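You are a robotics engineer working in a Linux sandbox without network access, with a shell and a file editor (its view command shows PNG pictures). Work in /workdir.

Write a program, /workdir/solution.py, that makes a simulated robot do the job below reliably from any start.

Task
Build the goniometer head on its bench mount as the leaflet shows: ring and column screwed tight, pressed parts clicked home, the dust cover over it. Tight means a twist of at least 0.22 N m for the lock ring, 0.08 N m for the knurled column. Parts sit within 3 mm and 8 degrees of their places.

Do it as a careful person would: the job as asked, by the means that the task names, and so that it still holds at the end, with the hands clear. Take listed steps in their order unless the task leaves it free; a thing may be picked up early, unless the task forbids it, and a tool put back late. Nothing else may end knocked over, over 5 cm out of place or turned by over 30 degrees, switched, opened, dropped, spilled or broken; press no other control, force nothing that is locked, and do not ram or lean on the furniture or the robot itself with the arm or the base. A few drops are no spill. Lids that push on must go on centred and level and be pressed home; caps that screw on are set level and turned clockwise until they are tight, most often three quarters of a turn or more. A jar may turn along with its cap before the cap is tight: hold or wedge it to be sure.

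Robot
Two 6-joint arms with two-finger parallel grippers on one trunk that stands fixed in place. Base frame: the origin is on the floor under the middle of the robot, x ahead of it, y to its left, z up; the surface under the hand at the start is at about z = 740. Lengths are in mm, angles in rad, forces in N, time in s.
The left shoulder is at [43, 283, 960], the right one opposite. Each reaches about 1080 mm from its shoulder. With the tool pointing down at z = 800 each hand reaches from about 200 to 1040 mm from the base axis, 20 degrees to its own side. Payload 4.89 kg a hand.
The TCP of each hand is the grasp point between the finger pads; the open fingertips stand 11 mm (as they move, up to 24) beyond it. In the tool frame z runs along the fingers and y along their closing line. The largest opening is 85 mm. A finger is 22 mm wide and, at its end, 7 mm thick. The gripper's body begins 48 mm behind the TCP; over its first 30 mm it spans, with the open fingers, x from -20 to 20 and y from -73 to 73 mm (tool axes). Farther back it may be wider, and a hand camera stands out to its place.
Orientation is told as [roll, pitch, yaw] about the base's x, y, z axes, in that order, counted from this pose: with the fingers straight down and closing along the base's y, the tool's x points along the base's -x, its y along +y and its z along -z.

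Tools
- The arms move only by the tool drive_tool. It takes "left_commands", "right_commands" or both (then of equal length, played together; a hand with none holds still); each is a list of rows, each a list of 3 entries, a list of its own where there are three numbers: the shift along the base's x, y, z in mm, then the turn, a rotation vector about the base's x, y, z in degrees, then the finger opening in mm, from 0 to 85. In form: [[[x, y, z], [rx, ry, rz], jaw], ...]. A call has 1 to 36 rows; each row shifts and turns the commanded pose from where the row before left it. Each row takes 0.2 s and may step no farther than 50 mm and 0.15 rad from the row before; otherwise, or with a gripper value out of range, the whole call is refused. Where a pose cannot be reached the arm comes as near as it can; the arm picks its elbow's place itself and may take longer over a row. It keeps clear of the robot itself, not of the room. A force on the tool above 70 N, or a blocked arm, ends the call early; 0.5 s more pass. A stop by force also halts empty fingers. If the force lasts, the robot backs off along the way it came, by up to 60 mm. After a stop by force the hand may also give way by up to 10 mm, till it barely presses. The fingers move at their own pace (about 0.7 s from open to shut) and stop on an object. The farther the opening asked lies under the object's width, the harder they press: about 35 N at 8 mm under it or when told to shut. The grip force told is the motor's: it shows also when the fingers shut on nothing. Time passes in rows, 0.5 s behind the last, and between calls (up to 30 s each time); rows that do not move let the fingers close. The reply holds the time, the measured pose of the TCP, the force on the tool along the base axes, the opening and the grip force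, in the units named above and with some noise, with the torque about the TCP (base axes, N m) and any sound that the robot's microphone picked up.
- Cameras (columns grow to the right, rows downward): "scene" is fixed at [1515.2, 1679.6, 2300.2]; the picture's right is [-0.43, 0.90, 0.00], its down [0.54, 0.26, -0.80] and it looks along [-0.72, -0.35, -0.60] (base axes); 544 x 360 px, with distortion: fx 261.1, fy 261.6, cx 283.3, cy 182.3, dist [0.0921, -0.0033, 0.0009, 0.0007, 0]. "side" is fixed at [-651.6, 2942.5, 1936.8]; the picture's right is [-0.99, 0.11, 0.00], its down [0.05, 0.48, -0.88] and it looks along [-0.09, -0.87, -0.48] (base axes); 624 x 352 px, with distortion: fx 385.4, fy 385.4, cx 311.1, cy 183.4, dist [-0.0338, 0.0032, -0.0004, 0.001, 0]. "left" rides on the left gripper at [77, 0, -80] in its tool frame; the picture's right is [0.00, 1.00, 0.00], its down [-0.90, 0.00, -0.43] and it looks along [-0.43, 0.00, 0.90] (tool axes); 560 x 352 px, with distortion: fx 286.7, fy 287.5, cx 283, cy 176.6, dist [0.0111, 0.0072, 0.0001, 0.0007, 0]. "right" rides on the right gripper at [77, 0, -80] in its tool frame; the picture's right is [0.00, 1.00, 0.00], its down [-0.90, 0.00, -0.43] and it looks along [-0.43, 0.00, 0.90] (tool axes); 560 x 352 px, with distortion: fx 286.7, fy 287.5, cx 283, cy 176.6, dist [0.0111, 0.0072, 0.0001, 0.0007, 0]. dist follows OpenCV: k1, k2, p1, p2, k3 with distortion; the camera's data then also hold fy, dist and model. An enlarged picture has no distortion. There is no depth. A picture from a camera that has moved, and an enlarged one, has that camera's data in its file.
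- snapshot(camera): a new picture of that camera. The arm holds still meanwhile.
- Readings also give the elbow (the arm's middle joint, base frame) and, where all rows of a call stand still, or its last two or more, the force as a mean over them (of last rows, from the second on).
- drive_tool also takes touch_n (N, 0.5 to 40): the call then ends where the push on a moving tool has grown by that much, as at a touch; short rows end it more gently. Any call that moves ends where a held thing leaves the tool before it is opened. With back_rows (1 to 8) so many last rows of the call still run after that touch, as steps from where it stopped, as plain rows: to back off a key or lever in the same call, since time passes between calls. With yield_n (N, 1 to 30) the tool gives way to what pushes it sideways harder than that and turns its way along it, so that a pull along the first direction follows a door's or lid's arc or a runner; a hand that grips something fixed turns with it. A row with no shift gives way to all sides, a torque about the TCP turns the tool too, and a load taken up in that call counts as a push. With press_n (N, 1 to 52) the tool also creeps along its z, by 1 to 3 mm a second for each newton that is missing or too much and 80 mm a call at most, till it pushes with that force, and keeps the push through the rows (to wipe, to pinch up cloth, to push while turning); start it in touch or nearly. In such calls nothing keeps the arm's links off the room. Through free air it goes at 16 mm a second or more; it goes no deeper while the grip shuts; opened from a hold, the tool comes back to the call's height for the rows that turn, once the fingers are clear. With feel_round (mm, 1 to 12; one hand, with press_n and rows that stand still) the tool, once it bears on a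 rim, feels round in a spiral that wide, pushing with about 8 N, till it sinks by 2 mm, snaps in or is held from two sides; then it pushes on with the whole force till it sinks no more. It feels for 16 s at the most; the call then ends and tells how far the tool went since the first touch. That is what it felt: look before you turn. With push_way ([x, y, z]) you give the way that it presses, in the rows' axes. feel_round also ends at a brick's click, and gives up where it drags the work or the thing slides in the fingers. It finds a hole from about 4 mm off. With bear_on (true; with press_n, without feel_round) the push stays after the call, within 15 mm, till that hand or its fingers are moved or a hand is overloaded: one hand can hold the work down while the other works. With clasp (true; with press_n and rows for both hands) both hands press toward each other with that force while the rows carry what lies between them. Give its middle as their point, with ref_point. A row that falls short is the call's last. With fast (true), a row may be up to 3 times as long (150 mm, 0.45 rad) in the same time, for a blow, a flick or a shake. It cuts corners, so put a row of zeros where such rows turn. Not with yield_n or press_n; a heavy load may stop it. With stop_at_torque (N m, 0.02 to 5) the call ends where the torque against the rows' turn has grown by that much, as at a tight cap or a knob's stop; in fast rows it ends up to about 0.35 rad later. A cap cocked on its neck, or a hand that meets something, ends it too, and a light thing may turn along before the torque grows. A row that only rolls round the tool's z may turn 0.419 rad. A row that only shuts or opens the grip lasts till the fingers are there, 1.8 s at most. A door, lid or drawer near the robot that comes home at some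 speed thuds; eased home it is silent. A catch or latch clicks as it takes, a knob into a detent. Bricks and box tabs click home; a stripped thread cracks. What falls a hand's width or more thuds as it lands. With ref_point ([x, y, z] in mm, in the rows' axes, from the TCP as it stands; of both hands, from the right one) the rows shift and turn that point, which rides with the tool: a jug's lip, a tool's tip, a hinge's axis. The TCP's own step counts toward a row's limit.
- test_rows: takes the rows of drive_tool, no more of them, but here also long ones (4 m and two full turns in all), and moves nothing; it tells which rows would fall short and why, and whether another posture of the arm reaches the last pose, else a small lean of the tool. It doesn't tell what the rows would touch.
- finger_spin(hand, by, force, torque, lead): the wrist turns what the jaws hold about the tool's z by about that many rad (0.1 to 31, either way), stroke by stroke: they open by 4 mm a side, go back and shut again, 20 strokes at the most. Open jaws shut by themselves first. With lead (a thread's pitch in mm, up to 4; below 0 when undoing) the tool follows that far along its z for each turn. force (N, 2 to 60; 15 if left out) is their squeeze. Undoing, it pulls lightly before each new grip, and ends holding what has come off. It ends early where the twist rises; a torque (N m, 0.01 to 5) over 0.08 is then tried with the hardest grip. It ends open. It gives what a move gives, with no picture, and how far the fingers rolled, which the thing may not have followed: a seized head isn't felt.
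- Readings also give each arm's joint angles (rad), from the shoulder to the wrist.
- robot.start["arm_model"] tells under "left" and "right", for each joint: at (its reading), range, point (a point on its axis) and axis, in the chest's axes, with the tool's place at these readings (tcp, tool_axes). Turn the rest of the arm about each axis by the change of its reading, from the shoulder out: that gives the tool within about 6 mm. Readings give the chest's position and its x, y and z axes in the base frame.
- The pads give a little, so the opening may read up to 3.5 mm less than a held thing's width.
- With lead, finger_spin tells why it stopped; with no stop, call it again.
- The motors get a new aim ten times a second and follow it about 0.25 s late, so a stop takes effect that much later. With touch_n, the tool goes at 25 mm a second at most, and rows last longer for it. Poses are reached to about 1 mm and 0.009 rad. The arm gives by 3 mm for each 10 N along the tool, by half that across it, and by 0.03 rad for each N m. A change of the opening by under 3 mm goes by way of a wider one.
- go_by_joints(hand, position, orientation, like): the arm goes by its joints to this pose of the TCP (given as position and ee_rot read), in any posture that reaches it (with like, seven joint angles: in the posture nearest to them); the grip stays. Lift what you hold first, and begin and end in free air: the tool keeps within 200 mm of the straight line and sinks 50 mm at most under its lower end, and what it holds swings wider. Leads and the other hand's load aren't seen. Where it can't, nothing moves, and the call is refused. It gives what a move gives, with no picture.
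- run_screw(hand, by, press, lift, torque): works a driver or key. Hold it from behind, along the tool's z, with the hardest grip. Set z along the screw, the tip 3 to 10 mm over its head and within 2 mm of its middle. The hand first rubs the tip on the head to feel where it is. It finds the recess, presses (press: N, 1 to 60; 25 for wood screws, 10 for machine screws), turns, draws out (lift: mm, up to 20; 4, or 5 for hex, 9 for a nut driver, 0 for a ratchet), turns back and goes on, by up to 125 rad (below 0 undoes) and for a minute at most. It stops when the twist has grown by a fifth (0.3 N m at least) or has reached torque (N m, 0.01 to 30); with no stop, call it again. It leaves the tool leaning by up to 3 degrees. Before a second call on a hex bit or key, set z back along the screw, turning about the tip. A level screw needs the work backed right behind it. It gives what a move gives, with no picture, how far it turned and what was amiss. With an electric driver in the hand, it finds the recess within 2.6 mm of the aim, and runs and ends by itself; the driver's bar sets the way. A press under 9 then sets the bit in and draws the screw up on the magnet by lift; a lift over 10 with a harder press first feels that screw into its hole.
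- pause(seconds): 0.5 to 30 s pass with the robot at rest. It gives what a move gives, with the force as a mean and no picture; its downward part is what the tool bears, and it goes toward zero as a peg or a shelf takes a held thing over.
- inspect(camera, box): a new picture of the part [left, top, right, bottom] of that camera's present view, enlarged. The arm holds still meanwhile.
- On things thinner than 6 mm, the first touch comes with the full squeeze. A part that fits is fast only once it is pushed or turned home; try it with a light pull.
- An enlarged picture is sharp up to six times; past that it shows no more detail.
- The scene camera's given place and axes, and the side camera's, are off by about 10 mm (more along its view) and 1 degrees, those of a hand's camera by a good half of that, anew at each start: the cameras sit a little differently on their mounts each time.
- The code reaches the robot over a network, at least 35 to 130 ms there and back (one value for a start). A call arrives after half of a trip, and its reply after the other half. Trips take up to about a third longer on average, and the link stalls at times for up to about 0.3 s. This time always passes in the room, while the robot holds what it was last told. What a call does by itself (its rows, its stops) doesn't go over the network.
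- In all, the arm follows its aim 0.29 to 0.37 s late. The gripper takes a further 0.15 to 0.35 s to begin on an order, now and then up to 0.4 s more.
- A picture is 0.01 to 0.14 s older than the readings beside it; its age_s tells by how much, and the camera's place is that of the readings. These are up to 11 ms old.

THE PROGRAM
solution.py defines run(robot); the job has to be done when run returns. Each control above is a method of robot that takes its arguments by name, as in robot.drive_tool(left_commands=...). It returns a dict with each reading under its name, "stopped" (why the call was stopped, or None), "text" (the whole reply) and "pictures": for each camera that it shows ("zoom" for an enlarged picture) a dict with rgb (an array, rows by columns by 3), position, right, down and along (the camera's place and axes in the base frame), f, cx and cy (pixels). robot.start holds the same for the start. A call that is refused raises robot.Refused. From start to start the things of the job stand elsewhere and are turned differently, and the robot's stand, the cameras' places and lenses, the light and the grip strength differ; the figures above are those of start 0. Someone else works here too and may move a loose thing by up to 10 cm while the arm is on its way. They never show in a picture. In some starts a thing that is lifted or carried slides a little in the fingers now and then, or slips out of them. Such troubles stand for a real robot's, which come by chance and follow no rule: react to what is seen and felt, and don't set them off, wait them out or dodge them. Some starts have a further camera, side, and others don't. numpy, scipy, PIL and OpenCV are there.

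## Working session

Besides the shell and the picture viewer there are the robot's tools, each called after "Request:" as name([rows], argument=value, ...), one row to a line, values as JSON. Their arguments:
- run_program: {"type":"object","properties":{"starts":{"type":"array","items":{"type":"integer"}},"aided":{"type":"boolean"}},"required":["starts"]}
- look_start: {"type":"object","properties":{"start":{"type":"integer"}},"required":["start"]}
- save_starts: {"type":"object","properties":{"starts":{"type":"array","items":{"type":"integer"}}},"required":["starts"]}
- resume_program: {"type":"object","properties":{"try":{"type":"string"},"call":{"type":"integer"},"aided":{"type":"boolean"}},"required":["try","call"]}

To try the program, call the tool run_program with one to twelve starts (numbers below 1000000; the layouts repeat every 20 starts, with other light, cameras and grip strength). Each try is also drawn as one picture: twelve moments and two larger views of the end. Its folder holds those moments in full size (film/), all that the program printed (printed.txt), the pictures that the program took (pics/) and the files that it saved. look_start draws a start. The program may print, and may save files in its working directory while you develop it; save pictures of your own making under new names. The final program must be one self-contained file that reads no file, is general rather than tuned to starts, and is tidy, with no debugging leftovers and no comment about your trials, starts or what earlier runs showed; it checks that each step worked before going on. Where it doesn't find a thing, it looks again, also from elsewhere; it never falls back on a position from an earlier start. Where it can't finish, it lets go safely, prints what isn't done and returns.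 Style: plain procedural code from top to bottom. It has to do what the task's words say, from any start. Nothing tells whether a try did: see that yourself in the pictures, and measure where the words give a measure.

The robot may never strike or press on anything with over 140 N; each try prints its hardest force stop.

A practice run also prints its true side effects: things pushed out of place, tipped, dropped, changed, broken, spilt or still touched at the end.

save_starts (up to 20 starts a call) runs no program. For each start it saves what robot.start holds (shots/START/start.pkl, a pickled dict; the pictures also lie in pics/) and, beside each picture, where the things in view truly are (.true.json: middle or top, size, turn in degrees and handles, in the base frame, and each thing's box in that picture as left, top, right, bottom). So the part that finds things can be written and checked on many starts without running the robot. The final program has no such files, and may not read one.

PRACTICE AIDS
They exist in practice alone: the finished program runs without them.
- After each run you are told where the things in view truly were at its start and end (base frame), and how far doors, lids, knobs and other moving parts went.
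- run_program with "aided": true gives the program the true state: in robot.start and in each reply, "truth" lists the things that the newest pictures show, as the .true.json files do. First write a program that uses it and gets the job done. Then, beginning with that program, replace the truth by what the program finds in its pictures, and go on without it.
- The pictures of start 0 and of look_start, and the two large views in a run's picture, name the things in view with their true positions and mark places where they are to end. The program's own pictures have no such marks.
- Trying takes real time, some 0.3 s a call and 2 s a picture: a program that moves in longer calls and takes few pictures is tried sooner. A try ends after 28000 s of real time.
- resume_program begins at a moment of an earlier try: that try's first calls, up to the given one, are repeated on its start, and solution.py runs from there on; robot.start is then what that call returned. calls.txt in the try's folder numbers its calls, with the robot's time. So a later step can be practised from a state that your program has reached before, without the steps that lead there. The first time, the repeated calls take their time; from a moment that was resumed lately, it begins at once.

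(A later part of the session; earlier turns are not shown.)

View /workdir/runs/015_start25/film.png

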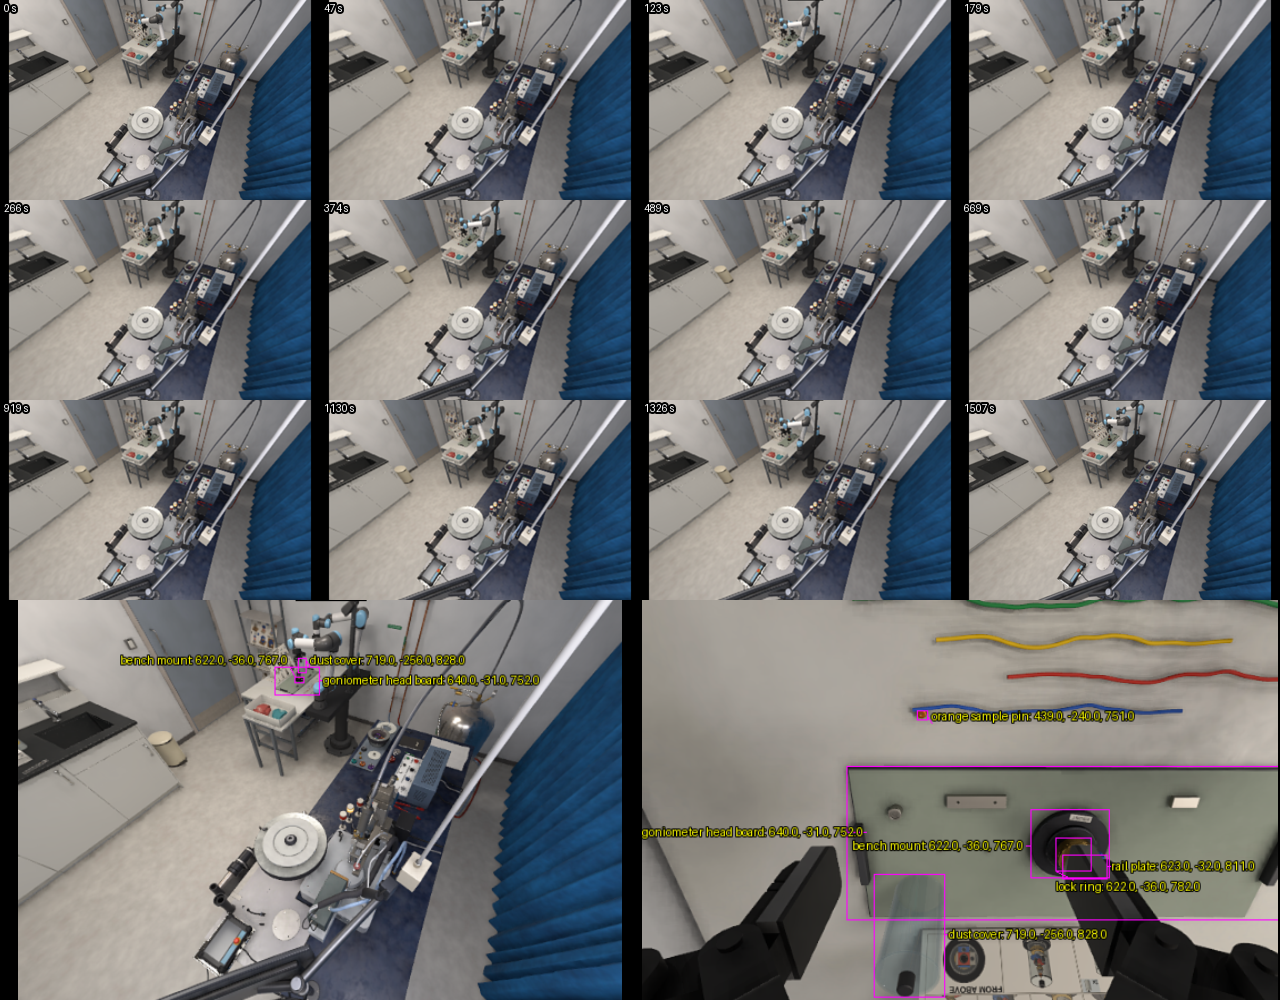

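```bash
cd /workdir; wc -l src/*.py tail.py ed.py mk.sh smoke.py; cat ed.py mk.sh; cat src/a_geometry.py
```

```text
  194 src/a_geometry.py
  197 src/b_vision.py
  266 src/c_finding.py
  232 src/d_motion.py
  175 src/e_looking.py
  207 src/f_handling.py
  316 src/g_assembly.py
  123 tail.py
    9 ed.py
   11 mk.sh
   58 smoke.py
 1788 total
def sub(f,*pairs):
    s=open(f).read()
    for a,b in pairs:
        assert s.count(a)==1,(f,a,s.count(a)); s=s.replace(a,b)
    open(f,'w').write(s)
def block(f,start,end,new):
    s=open(f).read(); a=s.index(start); b=s.index(end,a) if end else len(s)
    open(f,'w').write(s[:a]+new+s[b:])
A,B,C,D,E,F,G=['/workdir/src/%s.py'%n for n in 'a_geometry b_vision c_finding d_motion e_looking f_handling g_assembly'.split()]
#!/bin/bash
# mk.sh [state.pkl] : dev solution with logging
cat src/*.py tail.py > solution.py
if [ -n "$1" ]; then python3 - "$1" <<'P'
import sys,base64,pickle
b=open(sys.argv[1],'rb').read(); s=open('solution.py').read()
open('solution.py','w').write(s.replace('_RESUME = None','_RESUME = %r'%base64.b64encode(b)))
print('resume at call',pickle.loads(b)['n'])
P
fi
python3 -m py_compile solution.py
"""Builds the goniometer head on its bench mount and puts the dust cover over it.

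Things are found by fitting edge models to the hand cameras' pictures. Poses are 4 x 4
matrices in the base frame, lengths are in mm, and a part's origin is the middle of its foot.
"""
import itertools
import math

import cv2
import numpy as np
from numpy.linalg import inv, norm
from scipy.spatial import ConvexHull
from scipy.spatial.transform import Rotation


# ---------------------------------------------------------------- poses

def frame(x=0.0, y=0.0, z=0.0, yaw=0.0):
    c, s = math.cos(math.radians(yaw)), math.sin(math.radians(yaw))
    return np.array([[c, -s, 0, x], [s, c, 0, y], [0, 0, 1, z], [0, 0, 0, 1.0]])


def turned(rotation, about=(0, 0, 0)):
    """The pose change that turns by a rotation vector (rad) about a point."""
    T = np.eye(4)
    T[:3, :3] = cv2.Rodrigues(np.array(rotation, float))[0]
    T[:3, 3] = about - T[:3, :3] @ about
    return T


def pitched(degrees):
    return turned([0, math.radians(degrees), 0])


def put(T, points):
    return np.asarray(points, float) @ T[:3, :3].T + T[:3, 3]


def rotation_of(T):
    return Rotation.from_matrix(T[:3, :3]).as_rotvec()


def yaw_of(T):
    return math.degrees(math.atan2(T[1, 0] - T[0, 1], T[0, 0] + T[1, 1]))


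def tilt_of(T):
    return math.degrees(math.acos(np.clip(T[2, 2], -1, 1)))


def wrapped(degrees):
    return (degrees + 180) % 360 - 180


def onto(a, b):
    """The shortest rotation vector that takes direction a to direction b."""
    axis = np.cross(a, b)
    return axis / max(norm(axis), 1e-9) * math.atan2(norm(axis), np.dot(a, b))


# ---------------------------------------------------------------- shapes

def lathe(*profile, x=0.0, y=0.0):
    return "lathe", np.array(profile, float), np.array([x, y, 0.0])


def circle(radius, z, x=0.0, y=0.0):
    return lathe((radius, z), x=x, y=y)


def solid(corners):
    return "solid", np.array(corners, float), np.zeros(3)


def box(x0, x1, y0, y1, z0, z1):
    return solid(list(itertools.product((x0, x1), (y0, y1), (z0, z1))))


def quarter_turned(pieces):
    R = frame(yaw=-90)
    return [(kind, put(R, data) if kind == "solid" else data, put(R, at)) for kind, data, at in pieces]


def build(*pieces, step=1.0):
    """Edge points, convex hulls and cones of a shape.

    An edge row holds point, direction and the normals of the two faces beside it. Only a
    chamfer's edges keep those normals: they count only where they form the outline.
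    """
    edges, cones, corners = [], [], []
    for kind, data, at in pieces:
        if kind == "solid":
            hull = ConvexHull(data)
            corners.append(data)
            for i, k in itertools.product(range(len(hull.simplices)), range(3)):
                j = hull.neighbors[i, k]
                if j > i and hull.equations[i, :3] @ hull.equations[j, :3] < 0.995:
                    edges.append(straight_edge(*data[np.delete(hull.simplices[i], k)], step))
            continue
        sides = np.diff(np.vstack([(0, data[0, 1]), data, (0, data[-1, 1])]), axis=0)
        for i, (r, z) in enumerate(data):
            out = ring_of(max(16, int(2 * np.pi * r / step)))
            chamfer = len(data) > 1 and any(s.all() and norm(s) < 2.2 for s in sides[i:i + 2])
            faces = [chamfer * (out * dz - [0, 0, dr]) for dr, dz in sides[i:i + 2]]
            edges.append(np.hstack([at + out * r + [0, 0, z], np.cross([0, 0, 1], out), *faces]))
        for (r0, z0), (r1, z1) in zip(data, data[1:]):
            if z1 > z0:
                cones.append((at, r0, z0, r1, z1))
                corners.append(np.vstack([at + ring_of(24) * r + [0, 0, z] for r, z in ((r0, z0), (r1, z1))]))
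    hulls = [np.unique(ConvexHull(c).equations.round(5), axis=0) for c in corners]
    weights = [ConvexHull(c).volume for c in corners]
    middle = np.average([c.mean(0) for c in corners], axis=0, weights=weights)
    edges = np.vstack(edges)
    return dict(edges=edges, points=edges[:, :3], hulls=hulls, cones=cones, corners=corners, step=step,
                bounds=[(c.min(0), c.max(0)) for c in corners], middle=middle,
                radius=norm(edges[:, :3] - middle, axis=1).max())


def ring_of(count):
    a = np.arange(count) * 2 * np.pi / count
    return np.c_[np.cos(a), np.sin(a), 0 * a]


def straight_edge(a, b, step):
    count = max(2, int(norm(b - a) / step))
    rows = np.zeros((count, 12))
    rows[:, :3] = a + np.outer((np.arange(count) + 0.5) / count, b - a)
    rows[:, 3:6] = (b - a) / norm(b - a)
    return rows


def dovetail(z):
    """What a slide runs on: end wall, dovetail and the hole for the stop pin."""
    section = ((15.3, 4.7, 0), (15.3, 7, 5), (-10, 4.7, 0), (-10, 7, 5), (-15, 3, 0), (-15, 4.5, 3))
    ridge = solid([(x, side * y, z + h) for side in (-1, 1) for x, y, h in section])
    return [box(15.3, 20.6, -15, 15, z, z + 7), ridge, circle(2.1, z, x=-21.6)]


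def runners(left, right):
    return [solid([(x, side * y, z) for x in (-15, 15) for y, z in ((4.9, 0), (7.6, 5.2), (end, 0), (end, 5.2))])
            for side, end in ((1, left), (-1, right))]


SHAPES = dict(
    mount=build(lathe((55, 0), (55, 11.2), (54.2, 12), (35.2, 12), (35.2, 18.4), (34, 20), (17.9, 20), (17.9, 31.6),
                      (4, 32), (4, 37), (3, 38)),
                lathe((1.4, 32), (1.4, 34.5), (0.9, 35), x=12), box(-51.3, -41.7, -15.15, 15.15, 12.2, 12.3)),
    base=build(lathe((18, 0), (18, 6), (13, 6), (13, 23), (12, 24), (4, 24), (4, 29), (3, 30)),
               lathe((1.4, 24), (1.4, 26.5), (0.9, 27), x=9.3), circle(4.2, 0), circle(1.8, 0, x=12)),
    ring=build(lathe((25, 0), (25, 16.6), (24.6, 17)), circle(13.6, 17), circle(25, 12), circle(18.5, 0)),
    rail=build(*quarter_turned([box(-29.1, 20.6, -15, 15, 0, 7)] + dovetail(7)), circle(1.8, 7, x=9.3),
               circle(4.2, 0), circle(1.8, 0, x=9.3), circle(2.1, 0, y=21.6)),
    lower=build(box(-29.1, 20.6, -15, 15, 5.2, 12), *dovetail(12), *quarter_turned(runners(20.6, 29.1))),
    upper=build(box(-15, 15, -15, 15, 5.2, 12), *runners(15, 15), lathe((2.9, 12), (2.9, 19.3), (2.2, 20))),
    pin=build(lathe((1.85, 0), (1.85, 6), (5.3, 6), (6, 6.7), (6, 29.2), (5.2, 30)), step=0.7),
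    column=build(lathe((6.5, 0), (6.5, 13), (10.8, 13), (10.8, 23.2), (10, 24), (3, 24), (3, 29.2), (2.2, 30)),
                 circle(3.5, 0), circle(6.5, 9), step=0.7),
    cup=build(lathe((8.5, 0), (9, 0.5), (9, 13.5), (8.5, 14)), circle(6.5, 14), circle(3.6, 0), circle(9, 6), circle(9, 10),
              step=0.7),
    sample=build(lathe((5.3, 0), (6, 0.7), (6, 11), (5, 12), (0.5, 12), (0.5, 21)), step=0.7),
    cover=build(lathe((39, 0), (39, 141), (10, 141), (10, 159), (9, 160)), step=2),
    leaflet=build(solid([(x + d, y, z) for x, z in ((0, 0), (96, 265)) for d in (0, 1) for y in (-210, 210)]), step=4),
    board=build(box(-110, 150, -310, 310, -8, 0), box(-30, 70, 298, 310, 0, 16), box(-30, 70, -310, -298, 0, 16),
                box(-74, -56, -180, -100, 0, 8), box(-72.5, -57.5, 125.5, 160.5, 0, 8),
                lathe((2.5, 0), (2.5, 6), x=15, y=-120), lathe((2.5, 0), (2.5, 6), x=15, y=-190),
                lathe((8.7, 0), (8.7, 12), x=-50, y=-250), circle(8.7, 16, x=-50, y=-250), step=2),
)
KEY = build(lathe((1.4, 24), (1.4, 26.5), (0.9, 27), x=9.3), step=0.3)
ROUND = ("mount", "base", "ring", "pin", "column", "cup", "sample", "cover")
COLOUR = dict(mount="black", base="grey", ring="gold", rail="grey", lower="blue", upper="red", pin="dark",
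              column="gold", cup="dark", sample="orange", cover="dark")
TABLE_Z, BOARD_Z = 740.0, 748.0
PAD = 130

CAMERA = frame(77, 0, -80) @ pitched(-25.47) @ frame(yaw=90)


def fingertip(opening):
    """How far the fingertips stand beyond the TCP."""
    return np.interp(opening, (0, 12, 20, 30, 40, 50, 60, 85), (23.9, 24.3, 24.1, 23.5, 22.3, 20.7, 18.8, 10.8))


def corners_of(boxes):
    return np.array([list(itertools.product(*b.reshape(3, 2))) for b in boxes])


def hand_boxes(opening, shut):
    """The room that the hand takes between two openings, as rows of x0, x1, y0, y1, z0, z1 in the tool frame."""
    y, z = opening / 2, fingertip(shut)
    return np.array([
        (-11, 11, shut / 2, y + 7.5, z - 40, z), (-11, 11, -y - 7.5, -shut / 2, z - 40, z),
        (-11, 11, y, y + 14, z - 40, z - 6), (-11, 11, -y - 14, -y, z - 40, z - 6),
        (-14, 14, -y - 32, y + 32, -90, z - 40), (-20, 20, -y / 2 - 51, y / 2 + 51, -90, z - 54),
        (-20, 20, -y / 4 - 64, y / 4 + 64, -100, z - 68), (-55, 98, -20, 20, -130, -82), (-40, 40, -40, 40, -280, -100)])
```

```bash
cd /workdir; ls src; cat src/d_motion.py src/e_looking.py
```

```text
a_geometry.py
b_vision.py
c_finding.py
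d_motion.py
e_looking.py
f_handling.py
g_assembly.py


# ---------------------------------------------------------------- the arms

SIDE = dict(left=1, right=-1)
DOWN = np.diag([-1.0, 1, -1, 1])   # the tool pointing down
UP = np.array([0, 0, 1.0])
GIVE = np.array([0.15, 0.15, 0.42])   # mm that the arm gives for each newton
now = {}       # the robot and its newest readings
aim = {}       # each hand's commanded pose
jaw = {}       # and opening
seating = {}   # how each camera sits on its gripper
held = {}      # the part in the fingers: name, hand, width, and its pose in the tool frame


class Setback(Exception):
    """A step has failed, and the part at hand has to be looked for anew."""


def ask(control, **arguments):
    now.update(getattr(now["robot"], control)(**arguments))
    now["snaps"] += "snap" in now["text"] or "click" in now["text"]
    if held and now[held["hand"] + "_opening"] < held["width"] - 5:
        hand = held["hand"]
        aim[hand] = pose_of(hand)
        held.clear()
        raise Setback("it has left the fingers")


def pose_of(hand):
    T = frame(*now[hand + "_position"])
    T[:3, :3] = Rotation.from_euler("xyz", now[hand + "_ee_rot"]).as_matrix()
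    return T @ DOWN


def force_on(hand):
    return np.array(now[hand + "_contact_force"])


def arm_at(hand, angles):
    """The tool's pose and each joint's point and axis at these joint angles."""
    model, T, joints = now["arm_model"][hand], frame(*now["chest position"]), []
    for point, axis, angle in zip(np.array(model["point"]), np.array(model["axis"]), angles - model["at"]):
        joints.append((put(T, point), T[:3, :3] @ axis))
        T = T @ turned(axis * angle, point)
    tool = frame(*model["tcp"])
    tool[:3, :3] = np.transpose(model["tool_axes"])
    return T @ tool, *np.transpose(joints, (1, 0, 2))


def angles_for(hand, T):
    """The joint angles that give a tool pose with the elbow up, or None where that is out of reach."""
    model = now["arm_model"][hand]
    angles = np.array(model["at"], float)
    angles[6] -= SIDE[hand] * math.radians(yaw_of(inv(arm_at(hand, angles)[0]) @ T))
    for _ in range(25):
        tool, points, axes = arm_at(hand, angles)
        error = np.r_[(T[:3, 3] - tool[:3, 3]) / 300, rotation_of(T @ inv(tool))]
        if norm(error) < 0.003:
            angles[6] = math.radians(wrapped(math.degrees(angles[6])))
            low, high = np.transpose(model["range"]) + np.outer([1, -1], [0.1, 0.1, -1, 0.25, 0.1, 0.1, 0.06])
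            return angles if (angles > low).all() and (angles < high).all() and math.sin(angles[5]) > 0.35 else None
        J = np.c_[np.cross(axes, tool[:3, 3] - points) / 300, axes].T
        step = J.T @ np.linalg.solve(J @ J.T + 1e-3 * np.eye(6), error)
        angles += step / max(1, 2 * np.abs(step).max())
    return None


def way(hand, start, goal, step=45, turn=0.14):
    """Poses along the straight way to a goal, with the wrist going round the way that its range allows."""
    swing = onto(start[:3, 2], goal[:3, 2])
    twist = yaw_of(inv(turned(swing) @ start) @ goal)
    ends = [angles_for(hand, T) for T in (start, goal)] if abs(twist) > 20 else [None, None]
    if ends[1] is not None:
        roll = ends[1][6] - (now[hand + "_joint angles"] if ends[0] is None else ends[0])[6]
        twist += 360 * round((-SIDE[hand] * math.degrees(roll) - twist) / 360)
    shift = goal[:3, 3] - start[:3, 3]
    count = 1 + int(max(norm(shift) / step, math.hypot(norm(swing), math.radians(twist)) / turn))
    poses = [turned(swing * k, start[:3, 3]) @ start @ frame(yaw=twist * k) for k in np.arange(1, count + 1) / count]
    return [frame(*(shift * (i + 1) / count)) @ T for i, T in enumerate(poses)]


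def drive(hand, poses, rest=0, **options):
    """Takes the tool through these poses, a row each, and rests. False if it was stopped or fell short."""
    poses = [aim[hand], *poses]
    poses += poses[-1:] * rest
    rows = [[(b[:3, 3] - a[:3, 3]).tolist(), np.degrees(rotation_of(b @ inv(a))).tolist(), float(jaw[hand])]
            for a, b in zip(poses, poses[1:])]
    for first in range(0, len(rows), 36):
        ask("drive_tool", **{hand + "_commands": rows[first:first + 36]}, **options)
        if now["stopped"] or "out of reach" in now["text"]:
            aim[hand] = pose_of(hand)
            return False
    aim[hand], felt = poses[-1], frame(*(-force_on(hand) * GIVE)) @ pose_of(hand)
    if "press_n" in options or rest > 1 and norm(felt[:3, 3] - aim[hand][:3, 3]) > 2.2:
        aim[hand] = felt
    return True


def move(hand, goal, step=45, rest=0, **options):
    return drive(hand, way(hand, aim[hand], goal, step), rest, **options)


def shift(hand, by, step=10, rest=0, **options):
    return move(hand, frame(*by) @ aim[hand], step, rest, **options)


def set_jaw(hand, opening):
    if abs(opening - jaw[hand]) > 0.1:
        jaw[hand] = opening
        drive(hand, [], 1)


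def home_in(hand, goal, point=(0, 0, 0), within=0.4):
    """Nudges the tool, in free air, until a point that rides with it is where the goal pose puts it."""
    for attempt in range(4):
        error = put(goal, point) - put(pose_of(hand), point)
        if norm(error * [1, 1, 0.4]) < within + 0.1 * attempt or norm(force_on(hand)) > 4:
            break
        shift(hand, error * 0.7, rest=2)
    aim[hand] = frame(*(put(pose_of(hand), point) - put(goal, point))) @ goal


def relax(hand, across=np.zeros(3)):
    """Gives way, except along the given direction, until the tool hardly bears on anything."""
    for _ in range(3):
        force = force_on(hand) - (force_on(hand) @ across) * across
        if norm(force) < 2.8:
            break
        shift(hand, force * GIVE, rest=2)


# ---------------------------------------------------------------- keeping clear

def skin(shape):
    """Points all over a shape."""
    if "skin" not in shape:
        step, points = 2.5 * shape["step"], [shape["points"]]
        for planes, (low, high) in zip(shape["hulls"], shape["bounds"]):
            grid = np.mgrid[tuple(slice(a, b + step, step) for a, b in zip(low, high))].reshape(3, -1).T
            outside = grid @ planes[:, :3].T + planes[:, 3]
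            near = np.abs(outside.max(1)) < 0.6 * step
            grid = grid[near] - outside[near].max(1)[:, None] * planes[outside[near].argmax(1), :3]
            points.append(grid[(grid @ planes[:, :3].T + planes[:, 3]).max(1) < 0.1])
        shape["skin"] = np.vstack(points)
    return shape["skin"]


def obstacles(*without):
    """Rows of x, y, z and the berth to give that point, for everything that stands on the table."""
    rows = [np.zeros((0, 4))]
    for name, T in {**scenery, **built, **loose}.items():
        if name not in without:
            points = put(T, skin(SHAPES[kind_of(name)]))
            if name == "board":
                edges = put(T, SHAPES[name]["points"])
                points = np.vstack([points[points[:, 2] > BOARD_Z + 0.5], edges[edges[:, 2] > BOARD_Z - 0.5]])
            berth = dict(cover=6, leaflet=7).get(name, 1.5 if name in built or name == "board" else 2.5)
            rows.append(np.c_[points, np.full(len(points), berth)])
    return np.vstack(rows)


def clearance(T, boxes, cloud):
    """The least gap between boxes that ride with the tool and the obstacles or the ground."""
    corners = put(T, corners_of(boxes).reshape(-1, 3))
    near = ((cloud[:, :3] > corners.min(0) - 30) & (cloud[:, :3] < corners.max(0) + 30)).all(1)
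    points = put(inv(T), cloud[near, :3])
    gaps = [(norm(points - points.clip(b[::2], b[1::2]), axis=1) - cloud[near, 3]).min(initial=30) for b in boxes]
    return min(*gaps, (corners[:, 2] - ground(corners)).min())


def arm_fits(hand, T, cloud):
    """Whether the arm reaches a pose with its wrist and forearm clear of everything."""
    angles = angles_for(hand, T)
    if angles is None:
        return False
    chain = arm_at(hand, angles)[1][3:]
    balls = np.vstack([np.linspace(a, b, 8) for a, b in zip(chain, chain[1:])])
    cloud = cloud[cloud[:, 2] > balls[:, 2].min() - 75][::3]
    if balls[:, 2].min() < BOARD_Z + 75 or (balls[:, 1] * SIDE[hand]).min() < -230:
        return False
    return norm(balls[:, None] - cloud[:, :3], axis=2).min(initial=99) > 72


def outline(hand, opening):
    """The hand and its load as boxes in the tool frame."""
    if held.get("hand") != hand:
        return hand_boxes(opening, opening)
    points = put(held["pose"], SHAPES[kind_of(held["name"])]["points"])
    return np.vstack([hand_boxes(held["width"], held["width"]), np.c_[points.min(0), points.max(0)].ravel()])


def at_least(T, z):
    return frame(z=max(0, z - T[2, 3])) @ T


def cleared(hand, T, gap):
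    """The pose, raised as far as is needed to leave this gap round the hand."""
    boxes, cloud = outline(hand, 85), obstacles()
    while clearance(T, boxes, cloud) < gap:
        T = frame(z=10) @ T
    return T


def travel(hand, goal, opening=None, rest=3, lowest=950):
    """Goes up, across and down to a goal. A load is carried no higher than is safe."""
    cloud, start = obstacles(), aim[hand]
    boxes = outline(hand, max(now[hand + "_opening"], opening or 0))
    for level in range(830 if held else lowest, 1120, 30):
        across = way(hand, at_least(start, level), at_least(goal, level), 25)
        if all(clearance(T, boxes, cloud) > 10 for T in across) and all(arm_fits(hand, T, cloud) for T in across[::3]):
            break
    else:
        level = 1040
    stops = [start, at_least(start, level), at_least(goal, level), goal]
    legs = [way(hand, a, b, 25 if held else 45) if norm(a - b) > 1e-6 else [] for a, b in zip(stops, stops[1:])]
    arrived = True
    if opening is not None and abs(opening - jaw[hand]) > 0.1:
        arrived = drive(hand, legs.pop(0))
        jaw[hand] = opening
    if not (arrived and drive(hand, [T for leg in legs for T in leg[:] + leg[-1:]], rest)):
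        raise Setback("the arm was stopped on its way")


def park(hand):
    goal = frame(430, 420 * SIDE[hand], 1060) @ DOWN
    if norm(aim[hand] - goal) > 5:
        travel(hand, goal, 85, rest=0)


def make_way_for(hand):
    park("right" if hand == "left" else "left")


# ---------------------------------------------------------------- looking

ORDER = ("base", "ring", "rail", "lower", "pin1", "upper", "pin2", "column", "cup", "sample", "cover")
ALIKE = (("cover",), ("sample",), ("lower",), ("upper",), ("ring", "column"), ("pin", "cup"), ("base", "rail"))
leads = []       # sightings from the last survey that have not been looked into
false_leads = []   # places where there was nothing to grip


def picture(hand, box):
    ask("inspect", camera=hand, box=[int(round(edge)) for edge in box])
    return view_of(now["pictures"]["zoom"], pose_of(hand), seating[hand], now[hand + "_opening"])


def look_at(hand, points, border):
    """An enlarged picture that holds these points and a border (mm) round them."""
    lens = now["lenses"][hand]
    height, width = lens["rgb"].shape[:2]
    points = put(inv(pose_of(hand) @ CAMERA @ seating[hand]), np.reshape(points, (-1, 3)))
    depths = points[:, 2:].clip(30)
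    pixels = np.vstack([(points[:, :2] + side * border) / depths * lens["f"] + (lens["cx"], lens["cy"]) for side in (-1, 1)])
    half = np.array([1.6, 1]) * np.clip(max(np.ptp(pixels, axis=0) / [1.6, 1]), height / 6, height - 4) / 2
    middle = np.clip((pixels.min(0) + pixels.max(0)) / 2, half, (width, height) - half)
    return picture(hand, np.r_[middle - half, middle + half])


def middle_of(name, T):
    return put(T, SHAPES[kind_of(name)]["middle"])


def photograph_table(variant):
    """Pictures from high above: per place its hand, a wide view and four enlarged tiles."""
    shots = []
    for x in (687, 437):
        for hand in SIDE:
            dx, dy = ((0, 0), (55, 50), (-40, 130))[variant % 3]
            travel(hand, frame(x + dx, SIDE[hand] * (200 + dy), 1060) @ DOWN, 85)
        for hand in SIDE:
            height, width = now["lenses"][hand]["rgb"].shape[:2]
            tiles = [picture(hand, (u, v, u + 184, v + 115)) for v in (0, 115) for u in (99, 283)]
            shots.append((hand, picture(hand, (0, 0, width, height - 2)), stitched(tiles)))
    return shots


def calibrate_camera(hand):
    """Looks at the mount from several places to learn how the camera sits on the gripper."""
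    make_way_for(hand)
    s, views = SIDE[hand], []
    for x, y, z, yaw in ((-90, 130, 260, 0), (10, 0, 260, 0), (0, -130, 260, 0), (0, 0, 105, 60), (0, 0, 85, -30), (0, 0, 85, -120)):
        goal = frame(*built["mount"][:3, 3]) @ frame(x, s * y, z, s * yaw) @ DOWN
        travel(hand, cleared(hand, goal, 15), 85, lowest=830)
        views.append(look_at(hand, put(built["mount"], ring_of(12) * 55 + [0, 0, 12]), 12))
    offset, mount, match = calibrate(views, built["mount"])
    if match > 0.4:
        seating[hand], built["mount"] = seating[hand] @ offset, mount
    return match > 0.4


def note_place(name, T):
    for other in [other for other, there in loose.items() if norm(middle_of(other, there) - middle_of(name, T)) < 11]:
        del loose[other]
    loose[name] = T


def take_stock(shots):
    """Gives each missing part the best sighting that is not something else."""
    for kinds in ALIKE:
        wanted = [name for name in ORDER if kind_of(name) in kinds and name not in {**built, **loose}]
        views = [wide if kinds == ("cover",) else sharp for _, wide, sharp in shots]
        found = []
        for kind in dict.fromkeys(map(kind_of, wanted)):
            upright = sightings(kind, views, True)
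            doubtful = SHAPES[kind]["radius"] < 20 or max([match for match, _, _ in upright], default=0) < 0.3
            found += upright + (sightings(kind, views, False) if doubtful else [])
        for match, kind, T in sorted(found, key=lambda f: -f[0]):
            middle = middle_of(kind, T)
            if match > 0.08 and all(norm(middle - place) > 12 for place in false_leads):
                leads.append((kind, T))
                free = [name for name in wanted if kind_of(name) == kind and name not in loose]
                if free and all(norm(middle - middle_of(*other)) > 0.75 * (SHAPES[kind]["radius"] + 10) for other in loose.items()):
                    loose[free[0]] = T


def survey(variant):
    loose.clear()
    leads.clear()
    take_stock(photograph_table(variant))


def get_bearings():
    """Finds the mount, calibrates both cameras on it and maps the table."""
    for variant in range(3):
        shots = photograph_table(variant)
        mounts = sightings("mount", [view for shot in shots for view in shot[1:]], True)
        if not mounts:
            continue
        built["mount"] = scenery["board"] = max(mounts, key=lambda f: f[0])[2]
        covers = sightings("cover", [wide for _, wide, _ in shots], True)
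        if covers:
            loose["cover"] = max(covers, key=lambda f: f[0])[2]
        before = dict(seating)
        if all(calibrate_camera(hand) or calibrate_camera(hand) for hand in SIDE):
            for hand, *views in shots:
                for view in views:
                    view["T"] = view["T"] @ inv(before[hand]) @ seating[hand]
            find_scenery([view for shot in shots for view in shot[1:]])
            loose.clear()
            take_stock(shots)
            return True
    return False


def view_from_above(hand, point, size, offsets):
    """A picture of a spot from the first of these places that is in reach and has a free sight of it."""
    cloud, choices = obstacles(), []
    for (x, y), z in itertools.product(offsets, (990, 1045)):
        goal = frame(point[0] + x, point[1] + y * SIDE[hand], z) @ DOWN
        if clearance(goal, outline(hand, 85), cloud) > 12 and arm_fits(hand, goal, cloud):
            eye = (goal @ CAMERA)[:3, 3]
            along = (cloud[:, :3] - point) @ (eye - point) / norm(eye - point)
            aside = norm(np.cross(cloud[:, :3] - point, eye - point), axis=1) / norm(eye - point)
            choices.append((((along > 25) & (aside < size) & (cloud[:, 2] > point[2] + 12)).any(), len(choices), goal))
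            if not choices[-1][0]:
                break
    if not choices:
        raise Setback("there is no place to look from")
    travel(hand, min(choices)[2], 85)
    return look_at(hand, point, size + 16)


def identify(kind, T):
    """Looks closely at a sighting from two sides. Returns the kind and pose of what lies there, or None."""
    point, size = middle_of(kind, T), SHAPES[kind]["radius"]
    hand = "left" if point[1] > 0 else "right"
    make_way_for(hand)
    views = [view_from_above(hand, point, size, offsets) for offsets in (
        ((-60, -90), (-60, 90), (-85, 0), (40, -170), (40, 170)), ((30, 30), (0, 60), (-30, 60), (-70, 80)))][::-1]
    wanted = {kind_of(name) for name in ORDER if name not in built}
    found = []
    for other in next(kinds for kinds in ALIKE if kind in kinds):
        if other in wanted:
            upright = sightings(other, views, True, point, True)
            doubtful = SHAPES[other]["radius"] < 20 or max([match for match, _, _ in upright], default=0) < 0.3
            found += upright + (sightings(other, views, False, point, True) if doubtful else [])
    found = [f for f in found if norm(middle_of(f[1], f[2]) - point) < size + 8]
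    match, kind, T = max(found, key=lambda f: f[0], default=(0, None, None))
    if match < 0.12:
        return None
    return kind, T if kind == "cover" else likeliest(kind, T, views, RESTING)[0]


def find(name):
    """Makes sure where a loose part lies, searching the table anew if it is not where it was."""
    kind = kind_of(name)
    for variant in range(4):
        places = [loose.pop(name)] if name in loose else []
        places += [T for other, T in leads if other == kind]
        for _ in range(3):
            if not places:
                break
            place = middle_of(kind, places[0])
            there = {other: loose.pop(other) for other in list(loose) if norm(middle_of(other, loose[other]) - place) < 11}
            seen = identify(kind, places[0])
            places = [T for T in places if norm(middle_of(kind, T) - place) > 20]
            leads[:] = [lead for lead in leads if norm(middle_of(*lead) - place) > 20]
            if seen and seen[0] == kind:
                return note_place(name, seen[1])
            if seen:
                note_place(next(other for other in ORDER[::-1] if kind_of(other) == seen[0]), seen[1])
            else:
                loose.update(there)
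        if variant == 3:
            raise LookupError(name)
        survey(variant + now["surveys"])
```

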